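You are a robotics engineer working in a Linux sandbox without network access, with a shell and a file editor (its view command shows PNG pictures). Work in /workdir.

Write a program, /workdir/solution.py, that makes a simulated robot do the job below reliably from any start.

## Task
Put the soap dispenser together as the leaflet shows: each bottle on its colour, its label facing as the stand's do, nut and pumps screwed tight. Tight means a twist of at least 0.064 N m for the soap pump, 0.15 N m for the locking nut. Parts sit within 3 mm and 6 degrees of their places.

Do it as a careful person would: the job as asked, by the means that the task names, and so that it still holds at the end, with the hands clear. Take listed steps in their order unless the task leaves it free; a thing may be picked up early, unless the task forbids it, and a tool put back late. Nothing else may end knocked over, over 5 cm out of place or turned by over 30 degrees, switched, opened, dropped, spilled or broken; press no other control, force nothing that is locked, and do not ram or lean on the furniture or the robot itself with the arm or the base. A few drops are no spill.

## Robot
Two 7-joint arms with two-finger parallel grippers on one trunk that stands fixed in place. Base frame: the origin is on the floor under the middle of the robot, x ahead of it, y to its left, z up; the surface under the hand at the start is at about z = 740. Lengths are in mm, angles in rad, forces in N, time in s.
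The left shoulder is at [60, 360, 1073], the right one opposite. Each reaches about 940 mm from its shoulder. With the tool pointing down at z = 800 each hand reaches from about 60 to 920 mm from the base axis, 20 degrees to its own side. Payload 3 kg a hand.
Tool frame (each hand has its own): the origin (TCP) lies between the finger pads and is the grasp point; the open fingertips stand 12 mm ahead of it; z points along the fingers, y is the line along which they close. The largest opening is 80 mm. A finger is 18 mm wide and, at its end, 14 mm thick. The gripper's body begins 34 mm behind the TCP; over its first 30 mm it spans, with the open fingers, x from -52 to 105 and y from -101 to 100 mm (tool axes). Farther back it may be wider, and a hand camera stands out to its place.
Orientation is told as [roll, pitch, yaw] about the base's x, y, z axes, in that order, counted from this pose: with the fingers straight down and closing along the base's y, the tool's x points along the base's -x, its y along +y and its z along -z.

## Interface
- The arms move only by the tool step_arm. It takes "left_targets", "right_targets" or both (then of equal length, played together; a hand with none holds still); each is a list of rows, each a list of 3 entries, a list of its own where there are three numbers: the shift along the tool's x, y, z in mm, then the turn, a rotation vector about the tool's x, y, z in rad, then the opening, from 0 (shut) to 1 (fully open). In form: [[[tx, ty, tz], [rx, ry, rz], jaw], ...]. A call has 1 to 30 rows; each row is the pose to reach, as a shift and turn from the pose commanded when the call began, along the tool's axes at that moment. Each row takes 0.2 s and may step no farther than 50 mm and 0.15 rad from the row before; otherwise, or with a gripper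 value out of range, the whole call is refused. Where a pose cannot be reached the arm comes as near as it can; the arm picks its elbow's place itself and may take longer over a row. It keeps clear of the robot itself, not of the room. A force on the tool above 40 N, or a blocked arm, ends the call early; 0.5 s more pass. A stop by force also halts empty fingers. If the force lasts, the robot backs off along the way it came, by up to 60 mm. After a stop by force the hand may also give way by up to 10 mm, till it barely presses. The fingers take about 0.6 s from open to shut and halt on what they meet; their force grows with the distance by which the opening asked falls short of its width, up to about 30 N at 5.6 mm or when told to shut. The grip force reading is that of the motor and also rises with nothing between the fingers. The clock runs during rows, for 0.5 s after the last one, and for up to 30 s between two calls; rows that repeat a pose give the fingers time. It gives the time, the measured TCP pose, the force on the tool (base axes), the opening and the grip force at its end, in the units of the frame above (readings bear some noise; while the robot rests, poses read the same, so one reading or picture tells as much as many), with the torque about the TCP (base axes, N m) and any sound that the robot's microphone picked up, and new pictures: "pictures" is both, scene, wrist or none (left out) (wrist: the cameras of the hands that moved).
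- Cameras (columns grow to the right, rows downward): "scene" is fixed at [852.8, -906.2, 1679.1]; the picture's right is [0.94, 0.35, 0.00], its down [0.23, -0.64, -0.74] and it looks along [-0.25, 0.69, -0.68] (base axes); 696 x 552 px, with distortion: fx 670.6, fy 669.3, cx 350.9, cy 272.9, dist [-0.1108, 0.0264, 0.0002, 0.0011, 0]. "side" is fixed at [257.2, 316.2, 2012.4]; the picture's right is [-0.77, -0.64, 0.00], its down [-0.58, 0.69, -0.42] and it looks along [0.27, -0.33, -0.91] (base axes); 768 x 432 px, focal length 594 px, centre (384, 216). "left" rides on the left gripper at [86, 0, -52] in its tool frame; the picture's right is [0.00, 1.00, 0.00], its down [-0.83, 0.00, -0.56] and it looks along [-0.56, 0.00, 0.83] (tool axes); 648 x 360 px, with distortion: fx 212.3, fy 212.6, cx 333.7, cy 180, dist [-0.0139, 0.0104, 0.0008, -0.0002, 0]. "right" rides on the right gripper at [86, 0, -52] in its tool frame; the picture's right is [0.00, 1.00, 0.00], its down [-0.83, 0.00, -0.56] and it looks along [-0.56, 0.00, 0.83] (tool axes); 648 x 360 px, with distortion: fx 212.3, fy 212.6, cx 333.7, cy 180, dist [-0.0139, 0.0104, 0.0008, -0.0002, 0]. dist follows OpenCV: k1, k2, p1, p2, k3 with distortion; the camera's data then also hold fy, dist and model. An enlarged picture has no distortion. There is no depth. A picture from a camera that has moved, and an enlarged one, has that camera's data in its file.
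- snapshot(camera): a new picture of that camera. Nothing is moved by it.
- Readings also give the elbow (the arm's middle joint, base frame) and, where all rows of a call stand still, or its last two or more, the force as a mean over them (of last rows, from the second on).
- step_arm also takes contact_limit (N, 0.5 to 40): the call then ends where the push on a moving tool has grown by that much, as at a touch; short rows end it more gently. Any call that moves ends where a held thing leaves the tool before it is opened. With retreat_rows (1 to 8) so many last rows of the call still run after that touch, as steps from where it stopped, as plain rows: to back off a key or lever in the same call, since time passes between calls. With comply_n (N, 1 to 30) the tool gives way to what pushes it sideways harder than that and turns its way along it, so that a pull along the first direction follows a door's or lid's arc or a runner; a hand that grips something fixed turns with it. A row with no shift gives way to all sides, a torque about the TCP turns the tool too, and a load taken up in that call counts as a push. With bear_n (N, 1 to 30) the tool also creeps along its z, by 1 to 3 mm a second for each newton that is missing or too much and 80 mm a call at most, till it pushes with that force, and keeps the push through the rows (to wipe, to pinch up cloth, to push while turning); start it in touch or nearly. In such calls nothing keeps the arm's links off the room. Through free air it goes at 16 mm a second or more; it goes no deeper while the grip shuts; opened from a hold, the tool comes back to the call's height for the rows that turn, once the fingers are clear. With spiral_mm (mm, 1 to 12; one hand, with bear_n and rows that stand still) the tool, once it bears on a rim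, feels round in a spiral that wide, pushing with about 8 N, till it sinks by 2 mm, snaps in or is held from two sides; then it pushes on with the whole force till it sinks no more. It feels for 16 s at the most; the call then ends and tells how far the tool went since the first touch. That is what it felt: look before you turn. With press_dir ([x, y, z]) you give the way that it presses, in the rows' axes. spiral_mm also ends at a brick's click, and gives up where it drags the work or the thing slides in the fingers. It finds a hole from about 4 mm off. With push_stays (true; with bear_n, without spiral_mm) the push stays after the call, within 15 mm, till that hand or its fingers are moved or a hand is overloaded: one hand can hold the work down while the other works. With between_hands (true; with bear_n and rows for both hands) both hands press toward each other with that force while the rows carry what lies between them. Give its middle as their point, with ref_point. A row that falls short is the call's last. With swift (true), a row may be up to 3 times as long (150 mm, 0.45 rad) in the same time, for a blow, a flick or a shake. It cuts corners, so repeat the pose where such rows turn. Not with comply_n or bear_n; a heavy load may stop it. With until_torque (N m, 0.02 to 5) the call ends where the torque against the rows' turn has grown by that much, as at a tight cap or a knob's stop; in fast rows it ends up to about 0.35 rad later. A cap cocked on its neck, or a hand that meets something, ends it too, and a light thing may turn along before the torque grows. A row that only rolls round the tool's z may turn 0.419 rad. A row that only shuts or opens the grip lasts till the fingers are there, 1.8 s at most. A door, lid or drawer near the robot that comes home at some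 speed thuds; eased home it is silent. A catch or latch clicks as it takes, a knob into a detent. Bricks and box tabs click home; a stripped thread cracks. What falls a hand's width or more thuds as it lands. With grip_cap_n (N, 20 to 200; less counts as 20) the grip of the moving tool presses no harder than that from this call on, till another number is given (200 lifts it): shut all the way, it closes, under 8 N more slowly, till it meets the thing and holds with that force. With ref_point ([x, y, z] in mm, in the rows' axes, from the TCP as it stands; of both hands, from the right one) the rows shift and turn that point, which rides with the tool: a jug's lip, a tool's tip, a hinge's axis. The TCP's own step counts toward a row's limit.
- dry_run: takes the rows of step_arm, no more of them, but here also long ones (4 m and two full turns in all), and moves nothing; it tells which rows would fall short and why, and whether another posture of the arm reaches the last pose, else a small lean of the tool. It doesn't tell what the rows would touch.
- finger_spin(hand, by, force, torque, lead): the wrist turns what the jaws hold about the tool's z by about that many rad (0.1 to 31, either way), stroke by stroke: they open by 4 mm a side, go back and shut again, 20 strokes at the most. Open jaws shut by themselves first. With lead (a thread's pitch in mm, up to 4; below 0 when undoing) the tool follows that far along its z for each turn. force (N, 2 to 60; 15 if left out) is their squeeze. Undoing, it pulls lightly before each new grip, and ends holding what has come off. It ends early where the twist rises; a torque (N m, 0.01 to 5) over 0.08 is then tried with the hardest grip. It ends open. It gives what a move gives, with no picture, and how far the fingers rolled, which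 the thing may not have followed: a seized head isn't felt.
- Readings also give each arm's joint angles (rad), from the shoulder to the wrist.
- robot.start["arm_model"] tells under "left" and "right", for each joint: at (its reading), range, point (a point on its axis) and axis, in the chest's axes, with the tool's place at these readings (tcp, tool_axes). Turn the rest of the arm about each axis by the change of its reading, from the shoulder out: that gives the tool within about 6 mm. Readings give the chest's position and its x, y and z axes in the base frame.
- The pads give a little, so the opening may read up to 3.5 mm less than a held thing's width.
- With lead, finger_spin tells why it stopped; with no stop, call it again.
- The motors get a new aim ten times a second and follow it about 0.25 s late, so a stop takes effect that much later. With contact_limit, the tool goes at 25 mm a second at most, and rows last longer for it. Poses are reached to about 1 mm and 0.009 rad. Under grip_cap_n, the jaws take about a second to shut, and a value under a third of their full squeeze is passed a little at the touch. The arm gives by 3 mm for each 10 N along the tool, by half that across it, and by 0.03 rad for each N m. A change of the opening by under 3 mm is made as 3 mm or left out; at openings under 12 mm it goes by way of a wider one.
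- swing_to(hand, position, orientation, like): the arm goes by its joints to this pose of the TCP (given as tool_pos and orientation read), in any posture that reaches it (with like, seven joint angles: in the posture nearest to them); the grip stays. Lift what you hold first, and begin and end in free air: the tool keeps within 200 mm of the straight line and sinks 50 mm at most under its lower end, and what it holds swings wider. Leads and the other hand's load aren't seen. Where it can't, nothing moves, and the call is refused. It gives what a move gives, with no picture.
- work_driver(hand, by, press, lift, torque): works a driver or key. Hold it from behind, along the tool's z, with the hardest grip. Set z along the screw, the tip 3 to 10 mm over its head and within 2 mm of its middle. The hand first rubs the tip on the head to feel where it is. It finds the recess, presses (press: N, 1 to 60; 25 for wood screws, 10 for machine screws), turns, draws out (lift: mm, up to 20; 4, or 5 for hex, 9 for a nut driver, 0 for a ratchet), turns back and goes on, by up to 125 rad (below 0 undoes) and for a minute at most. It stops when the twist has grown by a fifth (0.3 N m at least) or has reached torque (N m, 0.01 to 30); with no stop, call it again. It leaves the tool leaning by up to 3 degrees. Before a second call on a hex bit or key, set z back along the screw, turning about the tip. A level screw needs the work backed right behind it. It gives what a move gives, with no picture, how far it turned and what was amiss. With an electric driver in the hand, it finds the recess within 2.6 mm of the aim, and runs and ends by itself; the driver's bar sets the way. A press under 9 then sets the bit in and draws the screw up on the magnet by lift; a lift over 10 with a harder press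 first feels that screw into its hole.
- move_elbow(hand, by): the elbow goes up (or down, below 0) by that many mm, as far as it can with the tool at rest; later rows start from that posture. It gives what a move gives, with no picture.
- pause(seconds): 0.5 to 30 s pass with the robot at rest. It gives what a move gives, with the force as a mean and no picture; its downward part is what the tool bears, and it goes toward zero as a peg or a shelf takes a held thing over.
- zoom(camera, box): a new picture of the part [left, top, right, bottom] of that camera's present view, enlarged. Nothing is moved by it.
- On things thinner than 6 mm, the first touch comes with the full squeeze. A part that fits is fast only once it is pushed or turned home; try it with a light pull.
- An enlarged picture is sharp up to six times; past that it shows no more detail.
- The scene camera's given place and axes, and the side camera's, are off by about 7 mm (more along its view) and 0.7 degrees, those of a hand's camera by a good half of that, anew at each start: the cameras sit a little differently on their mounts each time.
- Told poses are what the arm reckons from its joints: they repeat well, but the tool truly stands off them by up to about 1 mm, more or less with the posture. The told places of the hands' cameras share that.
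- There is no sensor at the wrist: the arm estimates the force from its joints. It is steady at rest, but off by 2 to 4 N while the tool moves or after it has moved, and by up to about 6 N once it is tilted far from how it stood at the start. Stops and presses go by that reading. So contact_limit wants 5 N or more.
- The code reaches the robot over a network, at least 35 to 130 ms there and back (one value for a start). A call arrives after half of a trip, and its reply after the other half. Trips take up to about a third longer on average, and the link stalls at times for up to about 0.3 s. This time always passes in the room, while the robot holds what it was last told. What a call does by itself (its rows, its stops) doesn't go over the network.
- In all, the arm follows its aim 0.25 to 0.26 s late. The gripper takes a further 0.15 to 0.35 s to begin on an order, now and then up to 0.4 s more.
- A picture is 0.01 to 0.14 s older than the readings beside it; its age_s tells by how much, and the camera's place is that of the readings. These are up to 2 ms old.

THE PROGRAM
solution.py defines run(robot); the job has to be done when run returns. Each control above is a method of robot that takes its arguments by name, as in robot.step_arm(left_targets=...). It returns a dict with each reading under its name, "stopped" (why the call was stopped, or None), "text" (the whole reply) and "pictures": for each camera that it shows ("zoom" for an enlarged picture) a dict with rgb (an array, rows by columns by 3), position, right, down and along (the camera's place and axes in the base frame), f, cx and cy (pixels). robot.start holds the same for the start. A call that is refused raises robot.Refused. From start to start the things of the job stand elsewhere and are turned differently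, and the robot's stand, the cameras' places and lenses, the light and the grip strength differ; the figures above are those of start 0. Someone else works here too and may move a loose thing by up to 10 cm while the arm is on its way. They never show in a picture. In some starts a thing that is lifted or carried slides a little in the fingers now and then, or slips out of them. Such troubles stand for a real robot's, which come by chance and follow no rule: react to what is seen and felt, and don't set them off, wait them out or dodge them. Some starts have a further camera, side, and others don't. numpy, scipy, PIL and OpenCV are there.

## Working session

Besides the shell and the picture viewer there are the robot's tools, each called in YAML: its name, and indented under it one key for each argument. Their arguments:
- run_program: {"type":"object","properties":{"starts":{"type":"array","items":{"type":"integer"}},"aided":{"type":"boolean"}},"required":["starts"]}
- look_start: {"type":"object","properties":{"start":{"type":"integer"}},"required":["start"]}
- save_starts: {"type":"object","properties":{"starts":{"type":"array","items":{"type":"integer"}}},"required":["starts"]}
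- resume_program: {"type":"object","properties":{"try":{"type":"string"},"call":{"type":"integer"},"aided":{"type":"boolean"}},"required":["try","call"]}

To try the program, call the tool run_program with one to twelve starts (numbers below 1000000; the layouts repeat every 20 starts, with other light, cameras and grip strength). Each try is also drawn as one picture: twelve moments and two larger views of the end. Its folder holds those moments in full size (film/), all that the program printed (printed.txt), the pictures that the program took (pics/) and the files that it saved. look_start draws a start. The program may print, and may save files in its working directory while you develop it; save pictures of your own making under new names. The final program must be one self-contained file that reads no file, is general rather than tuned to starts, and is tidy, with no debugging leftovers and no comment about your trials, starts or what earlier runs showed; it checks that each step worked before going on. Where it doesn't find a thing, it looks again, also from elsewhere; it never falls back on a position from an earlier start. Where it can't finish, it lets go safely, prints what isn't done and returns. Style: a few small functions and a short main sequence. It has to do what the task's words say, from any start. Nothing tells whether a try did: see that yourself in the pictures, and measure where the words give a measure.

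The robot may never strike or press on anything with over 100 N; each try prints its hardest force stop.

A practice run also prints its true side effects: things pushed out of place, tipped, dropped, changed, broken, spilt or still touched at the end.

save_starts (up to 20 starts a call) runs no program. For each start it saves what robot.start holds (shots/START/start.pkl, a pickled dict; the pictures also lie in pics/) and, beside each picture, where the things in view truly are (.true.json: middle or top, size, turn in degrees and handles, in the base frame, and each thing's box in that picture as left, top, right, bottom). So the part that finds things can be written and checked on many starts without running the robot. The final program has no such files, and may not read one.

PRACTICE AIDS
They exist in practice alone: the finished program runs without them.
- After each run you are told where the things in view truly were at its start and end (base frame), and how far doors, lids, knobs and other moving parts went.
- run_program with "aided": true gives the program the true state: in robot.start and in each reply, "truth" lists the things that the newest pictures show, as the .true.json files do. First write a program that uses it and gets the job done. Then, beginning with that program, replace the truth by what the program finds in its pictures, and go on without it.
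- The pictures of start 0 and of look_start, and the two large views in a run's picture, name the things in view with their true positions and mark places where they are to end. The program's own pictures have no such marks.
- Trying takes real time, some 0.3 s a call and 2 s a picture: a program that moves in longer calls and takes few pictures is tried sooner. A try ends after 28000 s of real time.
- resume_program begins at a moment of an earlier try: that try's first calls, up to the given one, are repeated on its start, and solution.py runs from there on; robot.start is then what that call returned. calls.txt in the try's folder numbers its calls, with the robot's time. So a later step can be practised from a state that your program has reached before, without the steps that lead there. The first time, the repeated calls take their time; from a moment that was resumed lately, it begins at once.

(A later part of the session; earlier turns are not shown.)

```bash
cd /workdir && cat src/d_* src/e_*
```

```text
# ---------------------------------------------------------------- kinematics

class Chain:
    """Forward and inverse kinematics of one arm, for batches of postures."""

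    def __init__(self, model, chest):
        self.zero = np.array(model["at"])
        self.low, self.high = np.array(model["range"]).T
        self.points = carry(chest, np.array(model["point"] + [model["tcp"]]))
        self.axes = unit(np.array(model["axis"])) @ chest[:3, :3].T
        self.tool = chest[:3, :3] @ Rotation.from_matrix(np.array(model["tool_axes"]).T).as_matrix()

    def forward(self, q):
        """The tool's poses, and the joints' points and axes."""
        R, at = np.tile(np.eye(3), (len(q), 1, 1)), np.tile(self.points[0], (len(q), 1))
        points, axes = [], []
        for axis, link, angle in zip(self.axes, np.diff(self.points, axis=0), (q - self.zero).T[..., None, None]):
            points.append(at)
            axes.append(R @ axis)
            K = np.cross(np.eye(3), axis)
            R = R @ (np.eye(3) + np.sin(angle) * K + (1 - np.cos(angle)) * (K @ K))
            at = at + R @ link
        T = np.tile(np.eye(4), (len(q), 1, 1))
        T[:, :3, :3], T[:, :3, 3] = R @ self.tool, at
        return T, np.stack(points, 1), np.stack(axes, 1)

    def follow(self, q, goals, steps=8, relax=0.0):
        """The postures that q leads to at the goals, and their room to the joints' ends (below 0: out of reach)."""
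        low = np.maximum(self.low, [-9, -9, -9, 0.62, -9, -9, -9])
        high = np.minimum(self.high, [9, 9, 9, 9, 9, 2.6, 9])
        for step in range(steps + 1):
            T, points, axes = self.forward(q)
            turn = np.cross(T[:, :3, :3], goals[:, :3, :3], axis=1).sum(2) / 2
            facing = (T[:, :3, :3] * goals[:, :3, :3]).sum((1, 2)) > 1
            error = np.c_[(goals[:, :3, 3] - T[:, :3, 3]) / 300, np.where(facing[:, None], turn, unit(turn))]
            if step == steps:
                return q, np.where(length(error) < 0.004, np.minimum(q - low, high - q).min(1), -length(error))
            J = np.concatenate([np.cross(axes, T[:, None, :3, 3] - points) / 300, axes], 2)
            ease = np.exp(3 * (low - q)) - np.exp(3 * (q - high)) - 0.15 * q * [0, 0, 1, 0, 0.3, 0, 0]
            ease *= relax * (step < steps - 4)
            error -= np.einsum("nji,nj->ni", J, ease)
            move = ease + (J @ np.linalg.solve(np.swapaxes(J, 1, 2) @ J + 0.003 * np.eye(6), error[..., None]))[..., 0]
            q = np.clip(q + move / np.maximum(1, abs(move).max(1) / 0.5)[:, None], low, high)

    def solve(self, goals):
        """A roomy, elbow-up posture for each goal."""
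        way = goals[:, :3, 3] - 150 * goals[:, :3, 2] - self.points[0]
        bearing, sense = np.arctan2(way[:, 1], way[:, 0]), self.axes[0, 2]
        heading = np.arctan2(-goals[:, 1, 0] - goals[:, 0, 1], goals[:, 1, 1] - goals[:, 0, 0])
        middle = (self.low[6] + self.high[6]) / 2
        seed = np.tile([0, 0.3, 0, 2.0, 0, 0.9, 0.0], (len(goals), 1))
        seed[:, 0] = sense * bearing
        seed[:, 6] = middle + wrapped(sense * (bearing - heading) - middle)
        q, room = self.follow(seed, goals, 20, 0.5)
        for elbow in (0.9, -0.9):
            cramped = np.flatnonzero(room < 0.3)
            other, more = self.follow(seed[cramped] + [elbow, 0.3, -elbow, 0, 0, 0, 0], goals[cramped], 20, 0.5)
            better = more > room[cramped]
            q[cramped[better]], room[cramped[better]] = other[better], more[better]
        return q, room

    def wound(self, q):
        """How far the wrist stands clockwise of the middle of its range."""
        return (q[..., 6] - (self.low[6] + self.high[6]) / 2) * (self.axes[6] @ self.tool[:, 2])

    def forearm(self, q):
        """Points from the elbow to the wrist."""
        points = self.forward(q)[1]
        return np.linspace(points[:, 3], points[:, 4], 6, axis=1)


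# ---------------------------------------------------------------- planning

TABLE = 740
CLEAR = TABLE + 195     # a height above everything but the leaflet
BLOCKED = 100           # what a pose costs at least if it touches something or is out of reach
LEEWAY = np.array([5, 9, 3, 0.14, 0.17, 0.14])      # how far the open hand may stand off a grip


def balls(prisms, small=2.0, step=7):
    """Balls (x, y, z, radius) that line prisms."""
    found = []
    for x, y, z0, z1, a, b, r in prisms:
        half = np.array([a, b, (z1 - z0) / 2])
        radius = min(max(r, small), half.min())
        cells = grid(*(np.linspace(-1, 1, int(np.ceil(2 * h / max(step, radius))) + 1) for h in half - radius))
        centres = cells[abs(cells).max(1) == 1] * (half - radius) + (x, y, (z0 + z1) / 2)
        found.append(np.c_[centres, np.full(len(centres), radius)])
    return np.vstack(found)


FINGER_BALLS = balls(fingers(0), 1, 9)
HAND_BALLS = np.r_[FINGER_BALLS, balls([block(20, 101, -42, -34)], 4, 11), balls(HAND[1:3], 3, 14),
                   balls([HAND[0], *HAND[3:]], 20)]


def hand_balls(T, opening, load=None):
    """The centres and radii of the balls of a hand and its load (in the tool's frame), for a batch of poses."""
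    own = HAND_BALLS
    if load:
        extra = balls(load[1], 4, 14)
        own = np.r_[own, np.c_[carry(load[0], extra[:, :3]), extra[:, 3]]]
    side = np.sign(own[:, 1]) * (np.arange(len(own)) < len(FINGER_BALLS))
    return carry(T, own[:, :3] + np.multiply.outer(opening, np.outer(side / 2, Y))), own[:, 3]


def risk(centres, radii, bodies, rises=(0,)):
    """A cost for each set of balls that grows as they near bodies, there or on their way straight up."""
    cost, (x, y, z) = np.zeros(len(centres)), np.float32(np.moveaxis(centres, -1, 0)).copy()
    reach = np.float32(radii + 15)
    for T, prisms in bodies:
        corners = carry(T, np.vstack([grid((u - a, u + a), (v - b, v + b), ends) for u, v, *ends, a, b, _ in prisms]))
        low, high, gap = corners.min(0), corners.max(0), np.full(len(centres), 15.0)
        sets, near = np.nonzero((x > low[0] - reach) & (x < high[0] + reach) & (y > low[1] - reach) & (y < high[1] + reach)
                                & (z < high[2] + reach) & (cost < 4 * BLOCKED)[:, None])
        for rise in rises:
            gaps = distance(centres[sets, near] + rise * Z, [(T, prisms)]) - radii[near]
            np.minimum.at(gap, sets, gaps)
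            sets, near = sets[gap[sets] > -8], near[gap[sets] > -8]
        cost += (3 if prisms is GROUND else 10) * (1 / gap.clip(1) - 1 / 15) + (gap < 1) * (BLOCKED + 20 * (1 - gap))
    return cost


def hand_risk(T, opening, bodies):
    opening, cost = np.broadcast_to(opening, len(T)), np.full(len(T), np.inf)
    downward = np.flatnonzero(T[:, 2, 2] < -0.25)
    for some in np.array_split(downward, len(downward) // 400 + 1):
        cost[some] = risk(*hand_balls(T[some], opening[some]), bodies, (0, 10, 22, 40, 70)) + 2 * (1 + T[some, 2, 2])
    return cost


def posture_cost(arm, q, room, bodies):
    """What speaks against postures: joints near their ends, or a forearm near something."""
    cramp = np.where(room > 0.1, 0.6 / room.clip(0.1), BLOCKED + 10 + 3000 * (-room).clip(0))
    return cramp + risk(arm.chain.forearm(q), np.full(6, 75), bodies)


def reaching(arm, T, cost, bodies, count=150):
    """The costs of the cheapest tool poses with those of the arm's postures added, and these postures."""
    chosen = np.argsort(cost)[:min(count, (cost < 4 * BLOCKED).sum())]
    total, q = np.full(len(T), np.inf), np.zeros((len(T), 7))
    q[chosen], room = arm.chain.solve(T[chosen])
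    total[chosen] = cost[chosen] + posture_cost(arm, q[chosen], room, bodies)
    return total, q


@dataclass
class Grip:
    T: np.ndarray       # the tool's pose in the part's frame
    width: float
    cost: float
    firm: bool          # whether it holds the part truly enough to fit it
    off: np.ndarray = field(default_factory=lambda: np.zeros(6))    # how the open hand stands off T
    spare: float = 9    # how much wider than needed it opens

    @property
    def opening(self):
        return self.width + self.spare + 2 * abs(self.off[1])

    @property
    def taking(self):
        return self.T @ pose(self.off[:3], self.off[3:]) if self.off.any() else self.T

    def holding(self, taking):
        """The tool's pose in the part's frame once the shutting fingers have drawn the part straight."""
        off = inverse(self.T) @ taking
        return self.T @ pose(off[:3, 3] * (1, 0, 1), turn_of(off) * Y)


def side_grips(height, width, back, spins, tilts, cost=0.0, firm=True, skews=0):
    """Grips across a part's axis, with the tool tilted away from that axis."""
    tools = pose(height * Z) @ attitudes(spins, np.add(tilts, 180), skews) @ pose(-back * Z)
    return [Grip(T, width, cost, firm) for T in tools]


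def grips(shape, T):
    """All the ways to hold a part that has this pose."""
    up = T[2, :3]
    level = ROUND + np.degrees(np.arctan2(up[1], up[0]))
    slant = np.outer((-1, 1), (8, 20, 35, 45, 55, 65, 75, 90, 105, 115, 125, 135)).ravel()
    if shape is BAR:
        return [Grip(pose(y * Y) @ grip.T, 51.5, abs(y) / 10, True, np.r_[aside * Y, 0, 0, 0])
                for y in (0, -31, 31, -85, 85) for aside in (-9, 0, 9) for grip in side_grips(15.5, 0, 0, (90, 270), 0)]
    if shape is NUT:
        return (side_grips(7.5, 24, 7.5, level, 0) + side_grips(7.5, 24, 7.5, level, slant, 2)
                + side_grips(12, 24, 7.5, level, slant[abs(slant) < 40], 3))
    if shape is PUMP:
        collar = side_grips(85, 30, 4.5, level, 0) + side_grips(85, 30, 4.5, level, slant, 1)
        if up[2] > 0.7:
            return collar
        lengthwise = [grip for skew in (0, -15, 15, -28, 28) for grip in
                      side_grips(95.5, 41 + abs(skew) / 4, 16.5, level, (-90, 90), 3 + abs(skew) / 5, False, 90 + skew)]
        tube = [grip for height in (63, 46, 28, 10) for skew in (0, -25, 25) for grip in
                side_grips(height, 5 + abs(skew) / 3, 8, level[::12], slant, 8 + abs(skew) / 6 - height / 20, False, skew)]
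        return collar + lengthwise + tube
    return (side_grips(90, 42, 4, ROUND[::6], 0) + side_grips(113, 22, 3, level, 0, 5)
            + [grip for height in (90, 78, 50, 20, 6) for grip in side_grips(height, 42, 4, ROUND[::6], slant, 2 + abs(height - 78) / 20)])


def taking_costs(part, options, bodies, arms):
    """For each arm, what it costs to take the part by each of the grips, and its postures there."""
    tools = part.T @ [grip.taking for grip in options]
    cost = hand_risk(tools, [grip.opening for grip in options], [*bodies, part.body]) + 4 * abs(tools[:, 2, 1])
    cost += [grip.cost + 2 * np.square(grip.off / LEEWAY).sum() for grip in options]
    for failed in part.failures:
        cost += 10 * np.exp(-np.square((tools - failed) / (0.6, 0.6, 0.6, 15)).sum((1, 2)))
    return map(np.array, zip(*(reaching(arm, tools, cost, bodies) for arm in arms)))


def eased(part, options, bodies, arms):
    """Grips that are a little off the best of these, so as to get at a part in a tight spot."""
    random = np.random.default_rng(len(part.failures))

    def varied(grip, stride):
        step = random.normal(0, stride, 7)
        return replace(grip, off=np.clip(grip.off + step[:6] * LEEWAY, -LEEWAY, LEEWAY), spare=np.clip(grip.spare + 6 * step[6], 3, 14))

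    families = [[grip] for grip in options]
    for keep, stride in ((24, 0.5), (18, 0.4), (12, 0.3), (8, 0.2), (6, 0.15), (4, 0.1), (4, 0)):
        cost, _ = taking_costs(part, sum(families, []), bodies, arms)
        cost = cost.min(0).reshape(len(families), -1)
        options = [families[i][cost[i].argmin()] for i in np.argsort(cost.min(1))[:keep]]
        families = [[varied(grip, size) for size in np.linspace(0, 1.4 * stride, 360 // keep)] for grip in options]
    return options


@dataclass
class Move:
    arm: "Arm"
    grip: Grip
    goal: np.ndarray        # where the part is to stand
    postures: tuple         # the arm's, as it takes the part and as it sets it down
    cost: float


def plan_move(part, goals, bodies, arms, fitting):
    """The cheapest way to take a part and set it at one of the goals, or None."""
    options = [grip for grip in grips(part.shape, part.T)
               if (grip.firm or not fitting) and (goals[:, 2, :3] @ grip.T[:3, 2]).min(initial=0) < -0.25]
    if not options:
        return None
    costs, starts = taking_costs(part, options, bodies, arms)
    if costs.min() > 16 and not fitting:
        options = eased(part, options, bodies, arms)
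        costs, starts = taking_costs(part, options, bodies, arms)
    chosen = np.argsort(costs.min(0))[:np.clip((costs.min(0) < BLOCKED).sum(), 1, 1500 // len(goals))]
    which, where = grid(chosen, range(len(goals))).astype(int).T
    tools = np.vstack([goals @ options[i].holding(options[i].taking) for i in chosen])
    setting = hand_risk(tools, [options[i].width + 9 for i in which], bodies)
    moves = []
    for arm, cost, start in zip(arms, costs, starts):
        total, end = reaching(arm, tools, cost[which] + setting, bodies)
        total += 0.3 * abs(start[which] - arm.joints).max(1) + 0.3 * abs(start[which] - end).max(1)
        best = total.argmin()
        moves.append(Move(arm, options[which[best]], goals[where[best]], (start[which[best]], end[best]), total[best]))
    return min((move for move in moves if move.cost < BLOCKED), key=lambda move: move.cost, default=None)


def resting_places(part, stand, bodies, upright):
    """Poses at free spots of the table where a part may be set down, upright or lying."""
    attitude = pose()
    if not upright:
        attitude = pose(turn=turn_of(part.T))
        attitude = spun(unit(np.cross(Z, attitude[:3, 2] + 1e-3 * X)), np.arcsin(attitude[2, 2].clip(-1, 1))) @ attitude
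    attitude = attitude @ pose(np.negative(part.shape.middle))
    spots = np.r_[grid((-280, -260, -240), np.arange(-440, 441, 20), 0), grid(np.arange(-220, 0, 20), (-440, -400, 400, 440), 0)]
    spots = carry(stand, spots) * (1, 1, 0) + (TABLE - carry(attitude, part.shape.hull)[:, 2].min()) * Z
    others = [body for body in bodies if body[1] is not GROUND]
    liking = distance(spots, others).clip(0, 160) - abs(spots[:, 0] - 520) / 8 - abs(spots[:, 1] - part.T[1, 3]) / 12
    places = (pose(spots[apart(spots, liking, 110, 4)])[:, None] @ attitudes(ROUND[::2]) @ attitude).reshape(-1, 4, 4)
    hulls = carry(places, part.shape.hull)
    return places[(distance(hulls, others).min(1) > 30) & (distance(hulls, [(stand, GROUND[1:])]).min(1) > 20)]


def way_up(arm, T, q, bodies):
    """The pose and posture by which the arm best comes to T from the clear height, or leaves it."""
    centres, radii = arm.balls(T)
    shifts = grid((0, -35, -70), (0, -45, 45), max(0, CLEAR - (centres[:, 2] - radii).min()))
    q, room = arm.chain.follow(np.tile(q, (len(shifts), 1)), pose(shifts) @ T, 14)
    cost = posture_cost(arm, q, room, bodies) + length(shifts[:, :2]) / 12
    cost += np.max([risk(*arm.balls(pose(share * shifts) @ T), bodies) for share in (0.2, 0.4, 0.6, 0.8, 1)], 0)
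    return pose(shifts[cost.argmin()]) @ T, q[cost.argmin()]


def detour(arm, end, bodies):
    """No posture if the straight swing from the arm's posture to the end is clear, else one to swing through."""
    def cost(*postures):
        q = np.vstack([np.linspace(a, b, 4 + int(6 * abs(b - a).max()))[1:] for a, b in zip(postures, postures[1:])])[:-1]
        tools = arm.chain.forward(q)[0]
        centres, radii = arm.balls(tools)
        sag = tools[[0, -1], 2, 3].min() - tools[:, 2, 3]
        return (risk(centres, radii + 8, bodies) + risk(arm.chain.forearm(q), np.full(6, 75), bodies) + sag.clip(0) / 5).max()

    if cost(arm.joints, end) < 5:
        return []
    middle = (arm.joints + end) / 2
    shifts = grid((0, -80, -160), 0, (50, 120, 200))
    vias, _ = arm.chain.follow(np.tile(middle, (len(shifts), 1)), pose(shifts) @ arm.chain.forward(middle[None])[0])
    return [vias[np.argmin([cost(arm.joints, via, end) for via in vias] + length(shifts) / 100)]]
```

```bash
cd /workdir && cat src/f_* src/g_*
```

```text
# ---------------------------------------------------------------- an arm

DOWN = spun(Y, np.pi)


class Mishap(Exception):
    """A step didn't go as it should."""


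class Arm:
    def __init__(self, robot, readings, name):
        self.robot, self.readings, self.name, self.side = robot, readings, name, 1 if name == "left" else -1
        chest = pose(readings["chest position"], turn_of(np.transpose(readings["chest axes"])))
        self.chain, self.lens = Chain(readings["arm_model"][name], chest), readings["pictures"][name]
        self.camera = inverse(self.T) @ told_pose(self.lens)
        self.mount = pose()     # how the camera truly stands off its told place
        self.opening = 80       # as last asked for
        self.load = None        # what it holds: the pose in the tool's frame, and the prisms
        self.park = pose((330, 560 * self.side, 1080), -0.5 * self.side * Z) @ DOWN

    def read(self, name):
        return np.array(self.readings[f"{self.name}_{name}"], float)

    @property
    def T(self):
        return pose(self.read("tool_pos"), Rotation.from_euler("xyz", self.read("orientation")).as_rotvec()) @ DOWN

    @property
    def joints(self):
        return self.read("joint angles")

    @property
    def width(self):
        return float(self.read("grip_width"))

    def bodies(self):
        return [(self.T, HAND + fingers(self.width))]

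    def balls(self, T):
        return hand_balls(T, self.width, self.load)

    def call(self, control, **arguments):
        try:
            reply = getattr(self.robot, control)(**arguments)
        except self.robot.Refused as refusal:
            raise Mishap(f"the {self.name} arm refused: {refusal}") from refusal
        self.readings.update(reply)
        return reply

    def step(self, rows, **options):
        """Play rows of shift, turn and opening; tells why they stopped early, if they did."""
        rows = [[np.float64(shift).tolist(), np.float64(turn).tolist(), min(float(opening) / 80, 1)] for shift, turn, opening in rows]
        return self.call("step_arm", **{f"{self.name}_targets": rows}, **options)["stopped"]

    def glide(self, T, stride, **options):
        """Go straight toward T by that many mm a row; tells why it stopped early, if it did."""
        way = inverse(self.T) @ T
        shift, turn = way[:3, 3], turn_of(way)
        count = min(int(max(length(shift) / stride, length(turn) / 0.12)) + 1, 30)
        return self.step([(shift * i / count, turn * i / count, self.opening) for i in range(1, count + 1)], **options)

    def move(self, T, stride=30):
        if stopped := self.glide(T, stride):
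            raise Mishap(stopped)

    def settle(self, T):
        for _ in range(3):
            off = inverse(self.T) @ T
            if length(off[:3, 3]) < 0.4 and length(turn_of(off)) < 0.004:
                return
            self.move(T, 10)
        if length(self.T[:3, 3] - T[:3, 3]) > 2:
            raise Mishap(f"the {self.name} arm falls short")

    def swing(self, T, q):
        """Go by the joints; a wide swing is made in halves."""
        middle = (self.joints + q) / 2
        halfway = self.chain.forward(middle[None])[0][0]
        if length((halfway - (self.T + T) / 2)[:3, 3]) > 120:
            self.swing(halfway, middle)
        orientation = Rotation.from_matrix((T @ DOWN)[:3, :3]).as_euler("xyz")
        reply = self.call("swing_to", hand=self.name, position=T[:3, 3].tolist(), orientation=orientation.tolist(), like=q.tolist())
        if reply["stopped"]:
            raise Mishap(reply["stopped"])

    def set_jaws(self, opening, **options):
        self.opening = opening
        self.step([(0 * Z, 0 * Z, opening)], **options)

    def rolling(self, angle, pitch=0, stride=0.41):
        """Rows that roll the tool about its axis and follow a thread."""
        angles = np.linspace(0, angle, int(abs(angle) / stride) + 2)[1:]
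        return [(a * pitch / (2 * np.pi) * Z, a * Z, self.opening) for a in angles]

    def wind(self, angle, pitch, rewind):
        """Turn what the jaws hold stroke by stroke, clockwise above 0; tells whether a rising torque ended it."""
        sense, left = np.sign(angle), abs(angle)
        while left > 0.01:
            stroke = 2.4 - sense * self.chain.wound(self.joints)
            if stroke < min(left, 0.8):
                wide, back = self.width + 11, self.rolling(-sense * rewind)
                if stopped := self.step([(0 * Z, 0 * Z, wide), *((shift, turn, wide) for shift, turn, _ in back), back[-1]]):
                    raise Mishap(stopped)
                stroke = rewind
            if self.step(self.rolling(sense * min(stroke, left), pitch), until_torque=0.2):
                return True
            left -= stroke
        return False

    def picture(self, low, high, wide=False):
        size = self.lens["rgb"].shape[1::-1]
        box = np.r_[np.clip(low, 0, np.subtract(size, 30)), np.clip(high, 30, size)].astype(int).tolist()
        return View(self.call("zoom", camera=self.name, box=box)["pictures"]["zoom"], self, wide)

    def overview(self, tiled=False):
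        """A wide view of what lies under the hand and, if asked, closer views of its quarters."""
        corner, quarter = np.array([self.lens["cx"] - 216, 0]), np.array([216, 120])
        tiles = corner + quarter * grid((0, 1), (0, 1))[:4 * tiled]
        return [self.picture(corner, corner + 2 * quarter, True), *(self.picture(tile, tile + quarter) for tile in tiles)]

    def look(self, points, margin=12):
        """A view that just takes in the points."""
        local = carry(inverse(self.T @ self.camera @ self.mount), points)
        pixels = self.lens["f"] * local[:, :2] / local[:, 2:].clip(10) + (self.lens["cx"], self.lens["cy"])
        border = max(margin * self.lens["f"] / np.median(local[:, 2]), 20)
        return self.picture(pixels.min(0) - border, pixels.max(0) + border)


# ---------------------------------------------------------------- the bench

BOARD = TABLE + 10.6
STATIONS = ((-280, 60, 410, 0), (-200, 260, 410, 0), (20, 480, 410, -1.57), (40, 170, 410, -2.97), (-10, 110, 300, -1.57))
NEAR = pose(45 * Z)


@dataclass(eq=False)
class Part:
    name: str
    shape: Shape
    heights: tuple          # over the board, at which its middle is looked for
    T: np.ndarray = None    # as last seen
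    lost: bool = True
    failures: list = field(default_factory=list)    # the tool's poses in grips that failed

    @property
    def body(self):
        return self.T, self.shape.solids

    @property
    def middle(self):
        return point(self.T, self.shape.middle)

    @property
    def hull(self):
        return carry(self.T, self.shape.hull)


class Bench:
    """What is known of the things on the table, and how the arms get about between them."""

    def __init__(self, robot):
        readings = dict(robot.start)
        self.arms = [Arm(robot, readings, name) for name in ("left", "right")]
        self.stand = pose((680, 0, BOARD))      # the middle of the work area, till the stand is found
        self.leaflet, self.bar = Part("leaflet", LEAFLET, (2,)), Part("locking bar", BAR, (15,))
        self.bottles = [Part(f"{colour} bottle", shape, (10, 21, 39, 50)) for colour, shape in BOTTLES.items()]
        self.nut = Part("locking nut", NUT, (-2, 7, 16))
        self.pumps = [Part("pump", PUMP, range(7, 100, 9)) for _ in PLACES]
        self.things = [self.leaflet, self.bar, *self.bottles, self.nut, *self.pumps]
        self.loose = self.things[1:]

    def bodies(self, *but):
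        return [(self.stand, prisms) for prisms in (GROUND, RACK, FRAME)] + [
            thing.body for thing in self.things if not thing.lost and thing not in but]

    def travel(self, arm, T, q, *but):
        """Swing the arm to a pose in free air, with the other arm out of the way."""
        other = self.arms[arm is self.arms[0]]
        if T is not arm.park:
            self.park(other)
        for via in detour(arm, q, self.bodies(*but) + other.bodies()):
            arm.swing(arm.chain.forward(via[None])[0][0], via)
        arm.swing(T, q)

    def park(self, arm):
        if length(arm.T[:3, 3] - arm.park[:3, 3]) > 20:
            self.travel(arm, arm.park, arm.chain.solve(arm.park[None])[0][0])

    def hover(self, arm, T, q, *but):
        self.travel(arm, *way_up(arm, T, q, self.bodies(*but)), *but)

    def rise(self, arm, height, *but):
        arm.move(pose(height * Z) @ arm.T, 15)
        arm.move(way_up(arm, arm.T, arm.joints, self.bodies(*but))[0])

    def visit(self, arm, eyes, yaws):
        """Bring the camera, with the tool pointing down, to the first of these places that it can; tells if it did."""
        tools = pose(eyes, np.multiply.outer(yaws, Z)) @ DOWN @ pose(-arm.camera[:3, 3])
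        cost, q = reaching(arm, tools, hand_risk(tools, arm.width, self.bodies()), self.bodies())
        for i in np.flatnonzero(cost < 6)[:1]:
            self.travel(arm, tools[i], q[i])
            return True
        return False

    def survey(self, tiled=True):
        """Yield views of the table from all round."""
        for arm in self.arms:
            for x, y, z, yaw in STATIONS:
                if self.visit(arm, carry(self.stand, grid((x, x - 50, x - 100), y * arm.side, z)), yaw * arm.side):
                    yield from arm.overview(tiled and z > 400)

    def look_round(self, centre):
        arm, views = self.arms[int(centre[1] < 0)], []
        for yaw in arm.side * np.array([0.8, -0.45, -1.7, -2.95, -4.2]):
            eyes = centre * (1, 1, 0) + carry(spun(Z, yaw), grid((-200, -140, -80, -30), 0, BOARD + 370))
            if self.visit(arm, eyes, yaw):
                views += [*arm.overview(), arm.look(centre[None], 130)]
        return views

    def find_stand(self):
        for view in self.survey(tiled=False):
            evidence = Evidence([view], [])
            T = guesses(STAND, evidence, grid(np.arange(400, 950, 4), np.arange(-400, 400, 4), BOARD + 11), 2)[0]
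            if evidence.of(STAND, T) > 0.2:
                self.stand = T
                return
        raise Mishap("the stand isn't to be seen")

    def spot(self, thing, views, reach=np.inf):
        """Look for a thing in the views, within reach of where it was; tells whether it is there."""
        step = {LEAFLET: 12, BAR: 4, NUT: 7}.get(thing.shape, 9)
        spots = carry(self.stand, grid(np.arange(120 if thing is self.leaflet else -430, 300, step), np.arange(-600, 600, step), thing.heights))
        if thing.T is not None:
            spots = spots[length((spots - thing.middle)[:, :2]) < reach]
        T, score = find(thing.shape, views, spots, self.bodies(thing))
        if score > 0.08:
            thing.T, thing.lost = self.grounded(thing.shape, T), False
        return not thing.lost

    def grounded(self, shape, T):
        return pose(-min(0, distance(carry(T, shape.hull), [(self.stand, GROUND)]).min()) * Z) @ T

    def turn_right(self, thing, views):
        """Settle which way round a thing stands; tells how sure that is."""
        thing.T, sure = orient(thing.shape, thing.T, views, self.bodies(thing))
        return sure

    def take_stock(self):
        """Find everything; tells the places along the stand in the order of the bottles."""
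        self.find_stand()
        views = list(self.survey())
        self.stand, share = calibrate(self.stand, [view for view in views if view.wide], self.arms)
        if share < 0.4:
            raise Mishap("the stand isn't seen clearly")
        for thing in self.things:
            self.spot(thing, views)
        for thing in [thing for thing in self.loose if not thing.lost and self.turn_right(thing, views) < 0.4]:
            self.search(thing)
        evidence, paint = Evidence(views, []), grid((0, 6, 11), (-8, 0, 8), 11)
        return max(permutations(PLACES), key=lambda places: sum(
            evidence.at(colour, carry(self.stand, paint + y * Y)).sum() for colour, y in zip(HUES, places)))

    def search(self, thing):
        """Look for a thing round where it was last seen, then all over the table."""
        thing.lost = True
        if thing.T is None or not self.spot(thing, views := self.look_round(thing.middle), 160):
            if not self.spot(thing, views := list(self.survey())):
                raise Mishap(f"the {thing.name} isn't to be seen")
        self.turn_right(thing, views)

    def refit(self, part, views):
        """Correct a part's pose by close views; it is lost unless it is about where it was."""
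        slack = (3, 3, 1.5, 0.02, 0.02, 0.05) if part.shape.flat else (3, 3, 1.5, 0.06, 0.06, 0.1)
        T, share = fit(part.shape, part.T, views, self.bodies(part), slack)
        part.lost = share < 0.3
        if part.lost:
            raise Mishap(f"the {part.name} isn't where it was")
        part.T = self.grounded(part.shape, T)
```

```bash
cd /workdir && cat src/h_* && cat debug.py && cat build.sh lg.sh ed.py
```

```text
# ---------------------------------------------------------------- handling

@dataclass
class Thread:
    pitch: float
    rewind: float       # how far the hand goes back between strokes
    height: float       # of the tool on the part
    width: float
    tight: float        # N m, with a margin for the noise of the reading


THREADS = {NUT: Thread(1, 1.5 * np.pi, 15.5, 24, 0.22), PUMP: Thread(3, np.pi, 90, 30, 0.15)}
TRAVEL = 6      # how far a nut or a pump goes down its thread


def close_in(bench, arm, part, tool_at, q):
    """Bring the open hand round a part, looking at it on the way; tool_at gives the tool's pose for the part's."""
    bench.hover(arm, NEAR @ tool_at(part.T), q)
    views = [arm.look(part.hull)]
    bench.refit(part, views)
    arm.move(NEAR @ tool_at(part.T), 10)
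    views.append(arm.look(part.hull))
    bench.refit(part, views)
    tool = tool_at(part.T)
    if hand_risk(tool[None], arm.opening, bench.bodies(part))[0] > BLOCKED + 40:
        raise Mishap(f"there is no room to take the {part.name} this way")
    arm.settle(NEAR @ tool)
    arm.glide(tool, 5, contact_limit=8)
    if length(arm.T[:3, 3] - tool[:3, 3]) > 3:
        raise Mishap(f"the hand met something on its way to the {part.name}")
    return views


def take(bench, part, arm, grip, q):
    arm.set_jaws(grip.opening, grip_cap_n=200)
    close_in(bench, arm, part, lambda T: T @ grip.taking, q)
    held = inverse(grip.holding(inverse(part.T) @ arm.T))
    arm.set_jaws(0)
    if arm.width < 0.8 or abs(arm.width - grip.width) > (4.5 if grip.firm else 12):
        raise Mishap(f"the fingers didn't get hold of the {part.name}")
    arm.load = held, part.shape.solids
    bench.rise(arm, 95 if part.shape is PUMP and part.T[2, 2] > 0.7 else 45, part)


def check_load(bench, part, arm, *others):
    """See how the part sits in the fingers now; the view also takes in the other points."""
    tool, held = arm.T, arm.load[0]
    part.T = tool @ held
    view = arm.look(np.vstack([part.hull, *others]))
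    step, share = align(part.shape, [view], lambda step, view: (tool @ pose(step[..., :3], step[..., 3:]) @ held, view.T),
                        (1.5, 0.5, 1.5, 0.01, 0.08, 0.01), (4, 3, 2, 2, 1.4, 1, 0.7, 0.5, 0.4))
    if arm.width < 0.8 or share < 0.15:
        raise Mishap(f"the {part.name} has slipped")
    arm.load = pose(step[:3], step[3:]) @ held, part.shape.solids
    part.T = tool @ arm.load[0]
    return view


def put(bench, part, arm, goal, q, fitting):
    """Set the held part down at the goal, let go and look at it."""
    above = pose(105 * Z) if fitting and part.shape is PUMP else NEAR
    bench.hover(arm, above @ goal @ inverse(arm.load[0]), q, part)
    check_load(bench, part, arm)
    arm.settle(above @ goal @ inverse(arm.load[0]))
    if fitting:
        view = check_load(bench, part, arm, carry(goal, part.shape.hull))
        stand, _ = fit(STAND, bench.stand, [view], bench.bodies()[3:], (0.5, 0.5, 0.1, 1e-4, 1e-4, 1e-3), (1.4, 1, 0.7, 0.5, 0.4))
        arm.settle(above @ goal @ inverse(arm.load[0]))
    tool = goal @ inverse(arm.load[0])
    arm.glide(pose((-2.5 if fitting else -7) * Z) @ tool, 3.5, contact_limit=7)
    if fitting and arm.T[2, 3] > tool[2, 3] + 2:
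        arm.step([(0 * Z, 0 * Z, 0)] * 3, bear_n=8, spiral_mm=4, press_dir=(-arm.T[2, :3]).tolist())
        if arm.T[2, 3] > tool[2, 3] + 2.5:
            raise Mishap(f"the {part.name} doesn't go in")
    part.T, arm.load = arm.T @ arm.load[0], None
    arm.set_jaws(arm.width + 9)
    withdraw(bench, part, arm)


def withdraw(bench, part, arm):
    """Take the open hand away from a part, looking at it on the way."""
    arm.move(arm.T @ pose(-30 * Z), 10)
    arm.move(pose(20 * Z) @ arm.T)
    views = [arm.look(part.hull)]
    bench.rise(arm, 0)
    views.append(arm.look(part.hull))
    bench.refit(part, views)
    T, sure = orient(part.shape, part.T, views, bench.bodies(part))
    if sure > 0.6:
        part.T = T


def recover(bench, part, arm, origin, q):
    """After a mishap, put back what the hand still holds and leave it empty in free air."""
    if arm.load and arm.width > 0.8:
        try:
            bench.rise(arm, max(0, CLEAR - 20 - part.hull[:, 2].min()), part)
            put(bench, part, arm, origin, q, False)
            return
        except Mishap:
            if arm.load:
                arm.glide(pose(-200 * Z) @ arm.T, 7, contact_limit=7)
    if arm.load:
        part.T, part.lost, arm.load = arm.T @ arm.load[0], True, None
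    arm.set_jaws(max(arm.opening, arm.width + 9 * (arm.opening == 0)))
    bench.rise(arm, np.clip(CLEAR - arm.T[2, 3], 0, 45))


def shift(bench, part, goals, fitting):
    """Move a part to the handiest of the goals; tells whether there was a way to."""
    move = plan_move(part, goals, bench.bodies(part), bench.arms, fitting)
    if move:
        origin = part.T
        try:
            take(bench, part, move.arm, move.grip, move.postures[0])
            origin = part.T
            put(bench, part, move.arm, move.goal, move.postures[1], fitting)
        except Mishap:
            part.failures.append(origin @ move.grip.taking)
            recover(bench, part, move.arm, origin, move.postures[0])
            raise
    return bool(move)


def set_out(bench, part):
    """Move a part to an open place or, if the hand can't get at it, one of the loose parts near it."""
    for thing in sorted(bench.loose, key=lambda thing: length(thing.middle - part.middle)):
        for upright in (False,) if thing.shape is PUMP else (True, False):
            if length(thing.middle - part.middle) < 220 and shift(
                    bench, thing, resting_places(thing, bench.stand, bench.bodies(thing), upright), False):
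                return
    bench.search(part)


def persist(bench, step, what, tries=8):
    """Repeat a step till it tells that it is done, looking for whatever gets lost on the way."""
    trouble = "it takes too many moves"
    for _ in range(tries):
        try:
            for thing in bench.things:
                if thing.lost:
                    bench.search(thing)
            if step():
                return
        except Mishap as mishap:
            trouble = mishap
    raise Mishap(f"{what}: {trouble}")


def sits_at(part, goals, play=0.0):
    """Whether a part is at one of the goals, or at most by the play below it."""
    ends = np.array([part.shape.middle]) if len(goals) > 2 else part.shape.hull
    off = carry(part.T, ends) - carry(goals, ends)
    off[..., 2] -= off[..., 2].clip(-play, 0)
    return not part.lost and part.T[2, 2] > 0.99 and length(off).mean(1).min() < 3.5


def bring(bench, part, goals):
    """Make one move that brings a part nearer to its seat; tells whether it is there."""
    play = TRAVEL * (part.shape in THREADS)
    if not sits_at(part, goals, play) and not shift(bench, part, goals, True):
        set_out(bench, part)
    return sits_at(part, goals, play)


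def screw(bench, part, seat):
    """Screw down a nut or a pump that rests on its thread; tells whether it is tight and at its seat."""
    thread = THREADS[part.shape]
    holds = pose(thread.height * Z) @ attitudes((0, 180) if part.shape is PUMP else ROUND[::2], 180)

    def upright(T):
        return pose(point(T, part.shape.middle), np.arctan2(T[1, 0], T[0, 0]) * Z) @ pose(np.negative(part.shape.middle))

    options = []
    for arm in bench.arms:
        cost, q = reaching(arm, upright(part.T) @ holds, np.zeros(len(holds)), bench.bodies())
        options += [(cost[i] + 0.5 * arm.chain.wound(q[i]), arm, holds[i], q[i]) for i in range(len(holds))]
    _, arm, hold, q = min(options, key=lambda option: option[0])
    arm.set_jaws(thread.width + 16, grip_cap_n=20)
    try:
        bench.turn_right(part, close_in(bench, arm, part, lambda T: upright(T) @ hold, q))
        idle, tight = arm.read("torque")[2], False
        arm.set_jaws(0)
        if part.shape is PUMP and part.T[2, 3] > seat[2, 3] + TRAVEL / 2:
            arm.wind(-((turn_of(inverse(upright(part.T)) @ seat)[2] + 0.03) % (2 * np.pi)) + 0.03, 0, thread.rewind)
        for _ in range(6):
            left = arm.T[2, 3] - (seat[2, 3] + thread.height - 2)
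            if not arm.wind(2 * np.pi * max(left, 1) / thread.pitch, thread.pitch * (left > 0), thread.rewind):
                break
            arm.step(arm.rolling(0.2, stride=0.07))
            if tight := arm.read("torque")[2] - idle > thread.tight:
                break
    except Mishap:
        recover(bench, part, arm, part.T, q)
        raise
    arm.set_jaws(thread.width + 16)
    withdraw(bench, part, arm)
    return tight and abs(part.T[2, 3] - seat[2, 3]) < 3


# ---------------------------------------------------------------- the job

def make_way(bench, part, seats):
    """Set a part out now if the parts that are fitted before it would bar the way to it; tells whether it is free."""
    earlier = list(seats)[:list(seats).index(part)]
    bodies = bench.bodies(part, *earlier) + [(seats[other], other.shape.solids) for other in earlier]
    move = plan_move(part, resting_places(part, bench.stand, bodies, part.T[2, 2] > 0.7 and part.shape is not PUMP), bodies, bench.arms, False)
    if move and move.cost < 19:
        return True
    set_out(bench, part)
    return False


def install(bench, part, seat):
    """Take the next step in fitting a part; tells whether it is done."""
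    if part.shape in THREADS:
        return bring(bench, part, seat @ pose(TRAVEL * Z) @ attitudes(ROUND)) and screw(bench, part, seat)
    return bring(bench, part, seat @ attitudes((0, 180) if part.shape is BAR else 0))


def run(robot):
    bench = Bench(robot)
    try:
        places = bench.take_stock()
        pumps = sorted(bench.pumps, key=lambda pump: 0 if pump.lost else next(
            taking_costs(pump, grips(PUMP, pump.T), bench.bodies(pump), bench.arms)).min())
        seats = {bottle: (0, y, 10.4) for bottle, y in zip(bench.bottles, places)}
        seats.update({bench.bar: (0, 0, 98.9), bench.nut: (0, -118, 114)})
        seats.update({pump: (0, y, 41.4) for pump, y in zip(pumps, PLACES)})
        seats = {part: bench.stand @ pose(seat) for part, seat in seats.items()}
        for part in list(seats)[1:]:
            persist(bench, lambda: make_way(bench, part, seats), f"getting at the {part.name}")
        for part, seat in seats.items():
            persist(bench, lambda: install(bench, part, seat), f"fitting the {part.name}")
            bench.loose.remove(part)
        print("The dispenser is assembled.")
    except Mishap as mishap:
        print(f"Stopped, {mishap}. Not fitted: {', '.join(part.name for part in bench.loose)}.")
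    for arm in bench.arms:
        bench.park(arm)


# ================= development only
import time as _time, traceback as _tb, pickle as _pk, sys as _sys
np.set_printoptions(suppress=True, linewidth=250, precision=1)
_S = dict(t=0, n=0, truth=[], views=[], bench=None)
_F = open('log.txt', 'w')
def _log(*a): print(f"{_S['t']:.0f}", *a, file=_F, flush=True)
def _d(A, B, mid=(0, 0, 0)): return f"d{point(B, mid) - point(A, mid)} r{np.degrees(turn_of(B @ inverse(A)))}"
def _p(T, mid=(0, 0, 0)): return f"{point(T, mid)} tilt{np.degrees(np.arccos(T[2, 2].clip(-1, 1))):.0f} yaw{np.degrees(np.arctan2(T[1, 0], T[0, 0])):.0f}"
def _tr(part):
    key = part.name.split()[0] if 'bottle' in part.name else part.name.split()[-1]
    c = [t for t in _S['truth'] if key in t['name']]
    if not c or part.T is None: return ''
    t = min(c, key=lambda t: length(part.middle - t['centre']))
    return f"TRUE {t['centre']} y{t['yaw']:.0f} t{t['tilt']:.0f}"
_call = Arm.call
def call(self, control, **k):
    try: r = _call(self, control, **k)
    except Mishap as e: _log('REFUSED', control, str(e)[:300]); raise
    _S['t'] = r.get('time_s', _S['t']); _S['n'] += 1
    if control == 'zoom': _S['truth'] = r.get('truth', [])
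    else:
        extra = [l[:200] for l in r['text'].split('\n') if not l.startswith(('left_', 'right_', 'chest', 'time')) and 'joints allow' not in l]
        o = {a: b for a, b in k.items() if a in ('contact_limit', 'until_torque', 'spiral_mm')}
        _log(' .', _S['n'], self.name[0], control[:5], len(k.get(self.name + '_targets', [])), *o, self.T[:3, 3], 'F', self.read('contact_force'), 'Tz', self.read('torque')[2], 'w', self.width, 'j7 %.1f' % self.joints[6], *extra)
    return r
Arm.call = call
_vi = View.__init__
def vi(self, picture, arm, wide):
    _vi(self, picture, arm, wide); self.n = len(_S['views'])
    _S['views'].append(dict({k: v for k, v in picture.items() if k != 'rgb'}, hand=arm.name, wide=wide, tool=arm.T, width=arm.width, truth=_S['truth'], call=_S['n'],
                            things=[(t.T, t.lost) for t in _S['bench'].things], load=arm.load and arm.load[0]))
View.__init__ = vi
_mi = Mishap.__init__
def mi(self, *a): _mi(self, *a); _log('MISHAP', *a)
Mishap.__init__ = mi
def _wrap(owner, name, after=None, before=None):
    f = owner[name] if isinstance(owner, dict) else getattr(owner, name)
    def g(*a, **k):
        b = before(*a) if before else None; t = _time.process_time()
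        r = f(*a, **k); _S['cpu'] = _time.process_time() - t
        if after: after(r, b, *a)
        return r
    owner.__setitem__(name, g) if isinstance(owner, dict) else setattr(owner, name, g)
_G = globals()
_wrap(Bench, '__init__', lambda r, b, s, robot: _S.update(bench=s))
_wrap(_G, 'align', lambda r, b, *a: _S.update(share=round(float(r[1]), 2), step=r[0]))
_wrap(_G, 'find', lambda r, b, *a: _S.update(score=round(float(r[1]), 2)))
_wrap(_G, 'calibrate', lambda r, b, T, v, arms: _log('calibrate', _p(r[0]), _d(T, r[0]), round(r[1], 2), [a.mount[:3, 3] for a in arms], len(v)))
_wrap(Bench, 'spot', lambda r, b, s, t, *a: _log('spot', t.name, r, _S['score'], t.T is not None and _p(t.T, t.shape.middle), 'cpu %.1f' % _S['cpu']))
_wrap(_G, 'orient', lambda r, b, sh, T, *a: _log('orient', _p(r[0], sh.middle), 'sure %.2f' % r[1]))
_wrap(Bench, 'search', None, lambda s, t: _log('SEARCH', t.name))
_wrap(_G, 'plan_move', lambda m, b, p, g, bo, ar, fit_: _log('plan', p.name, 'fit' if fit_ else 'stage', len(g), 'cpu %.1f' % _S['cpu'], m and f"{m.arm.name} w{m.grip.width:.0f} tilt{np.degrees(np.arccos(-(p.T @ m.grip.taking)[2, 2])):.0f}>{np.degrees(np.arccos(-(m.goal @ m.grip.T)[2, 2].clip(-1,1))):.0f} off{m.grip.off * (1, 1, 1, 57, 57, 57)} cost {m.cost:.1f} to {_p(m.goal, p.shape.middle)}"))
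_rf = Bench.refit
def rf(s, p, v):
    T = p.T
    try: _rf(s, p, v)
    finally: _log('refit', _sys._getframe(1).f_code.co_name, p.name, 'v', [x.n for x in v], 'share', _S['share'], _p(p.T, p.shape.middle), _d(T, p.T, p.shape.middle), _tr(p))
Bench.refit = rf
_wrap(_G, 'check_load', lambda v, b, s, p, *a: _log('inhand', p.name, 'v', v.n, 'share', _S['share'], _S['step'] * (1, 1, 1, 57, 57, 57), _p(p.T, p.shape.middle), _tr(p)))
_wrap(_G, 'fit', lambda r, b, sh, T, *a: sh is STAND and _log('stand', _d(T, r[0]), 'share %.2f' % r[1]))
_wrap(_G, 'screw', lambda r, b, s, p, seat: _log('screwed', p.name, r, _tr(p)))
_wrap(_G, 'install', lambda r, b, s, p, seat: (_log('INSTALL', p.name, r), _dump()))
def _dump():
    b = _S['bench']; _pk.dump(dict(views=_S['views'], stand=b.stand, mounts={a.name: a.mount for a in b.arms}), open('V.pkl', 'wb'))
_run = run
def run(robot):
    try: _run(robot)
    except Exception: _log(_tb.format_exc()); print(_tb.format_exc()[-500:])
    _dump(); print('t', _S['t'], 'calls', _S['n'], 'mishaps', open('log.txt').read().count('MISHAP'))
#!/bin/bash
# build.sh [final]
cd /workdir; cat src/[a-h]_*.py > solution.py; [ "$1" = final ] || cat debug.py $1 >> solution.py; python3 -m py_compile solution.py && wc -l solution.py
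#!/bin/bash
# lg.sh run_start t0 t1 [width]
awk -v a=$2 -v b=$3 '$1>=a && $1<=b' /workdir/runs/$1/log.txt | tr -s ' ' | sed 's/; the commanded pose is now the measured one//; s/\[ /[/g; s/ \]/]/g; s/locking //; s/ bottle//' | cut -c1-${4:-170}
def sub(f,a,b):
    import glob
    f=glob.glob('/workdir/src/'+f+'_*.py')[0] if len(f)==1 else f
    s=open(f).read();assert a in s,(f,a);open(f,'w').write(s.replace(a,b))
```

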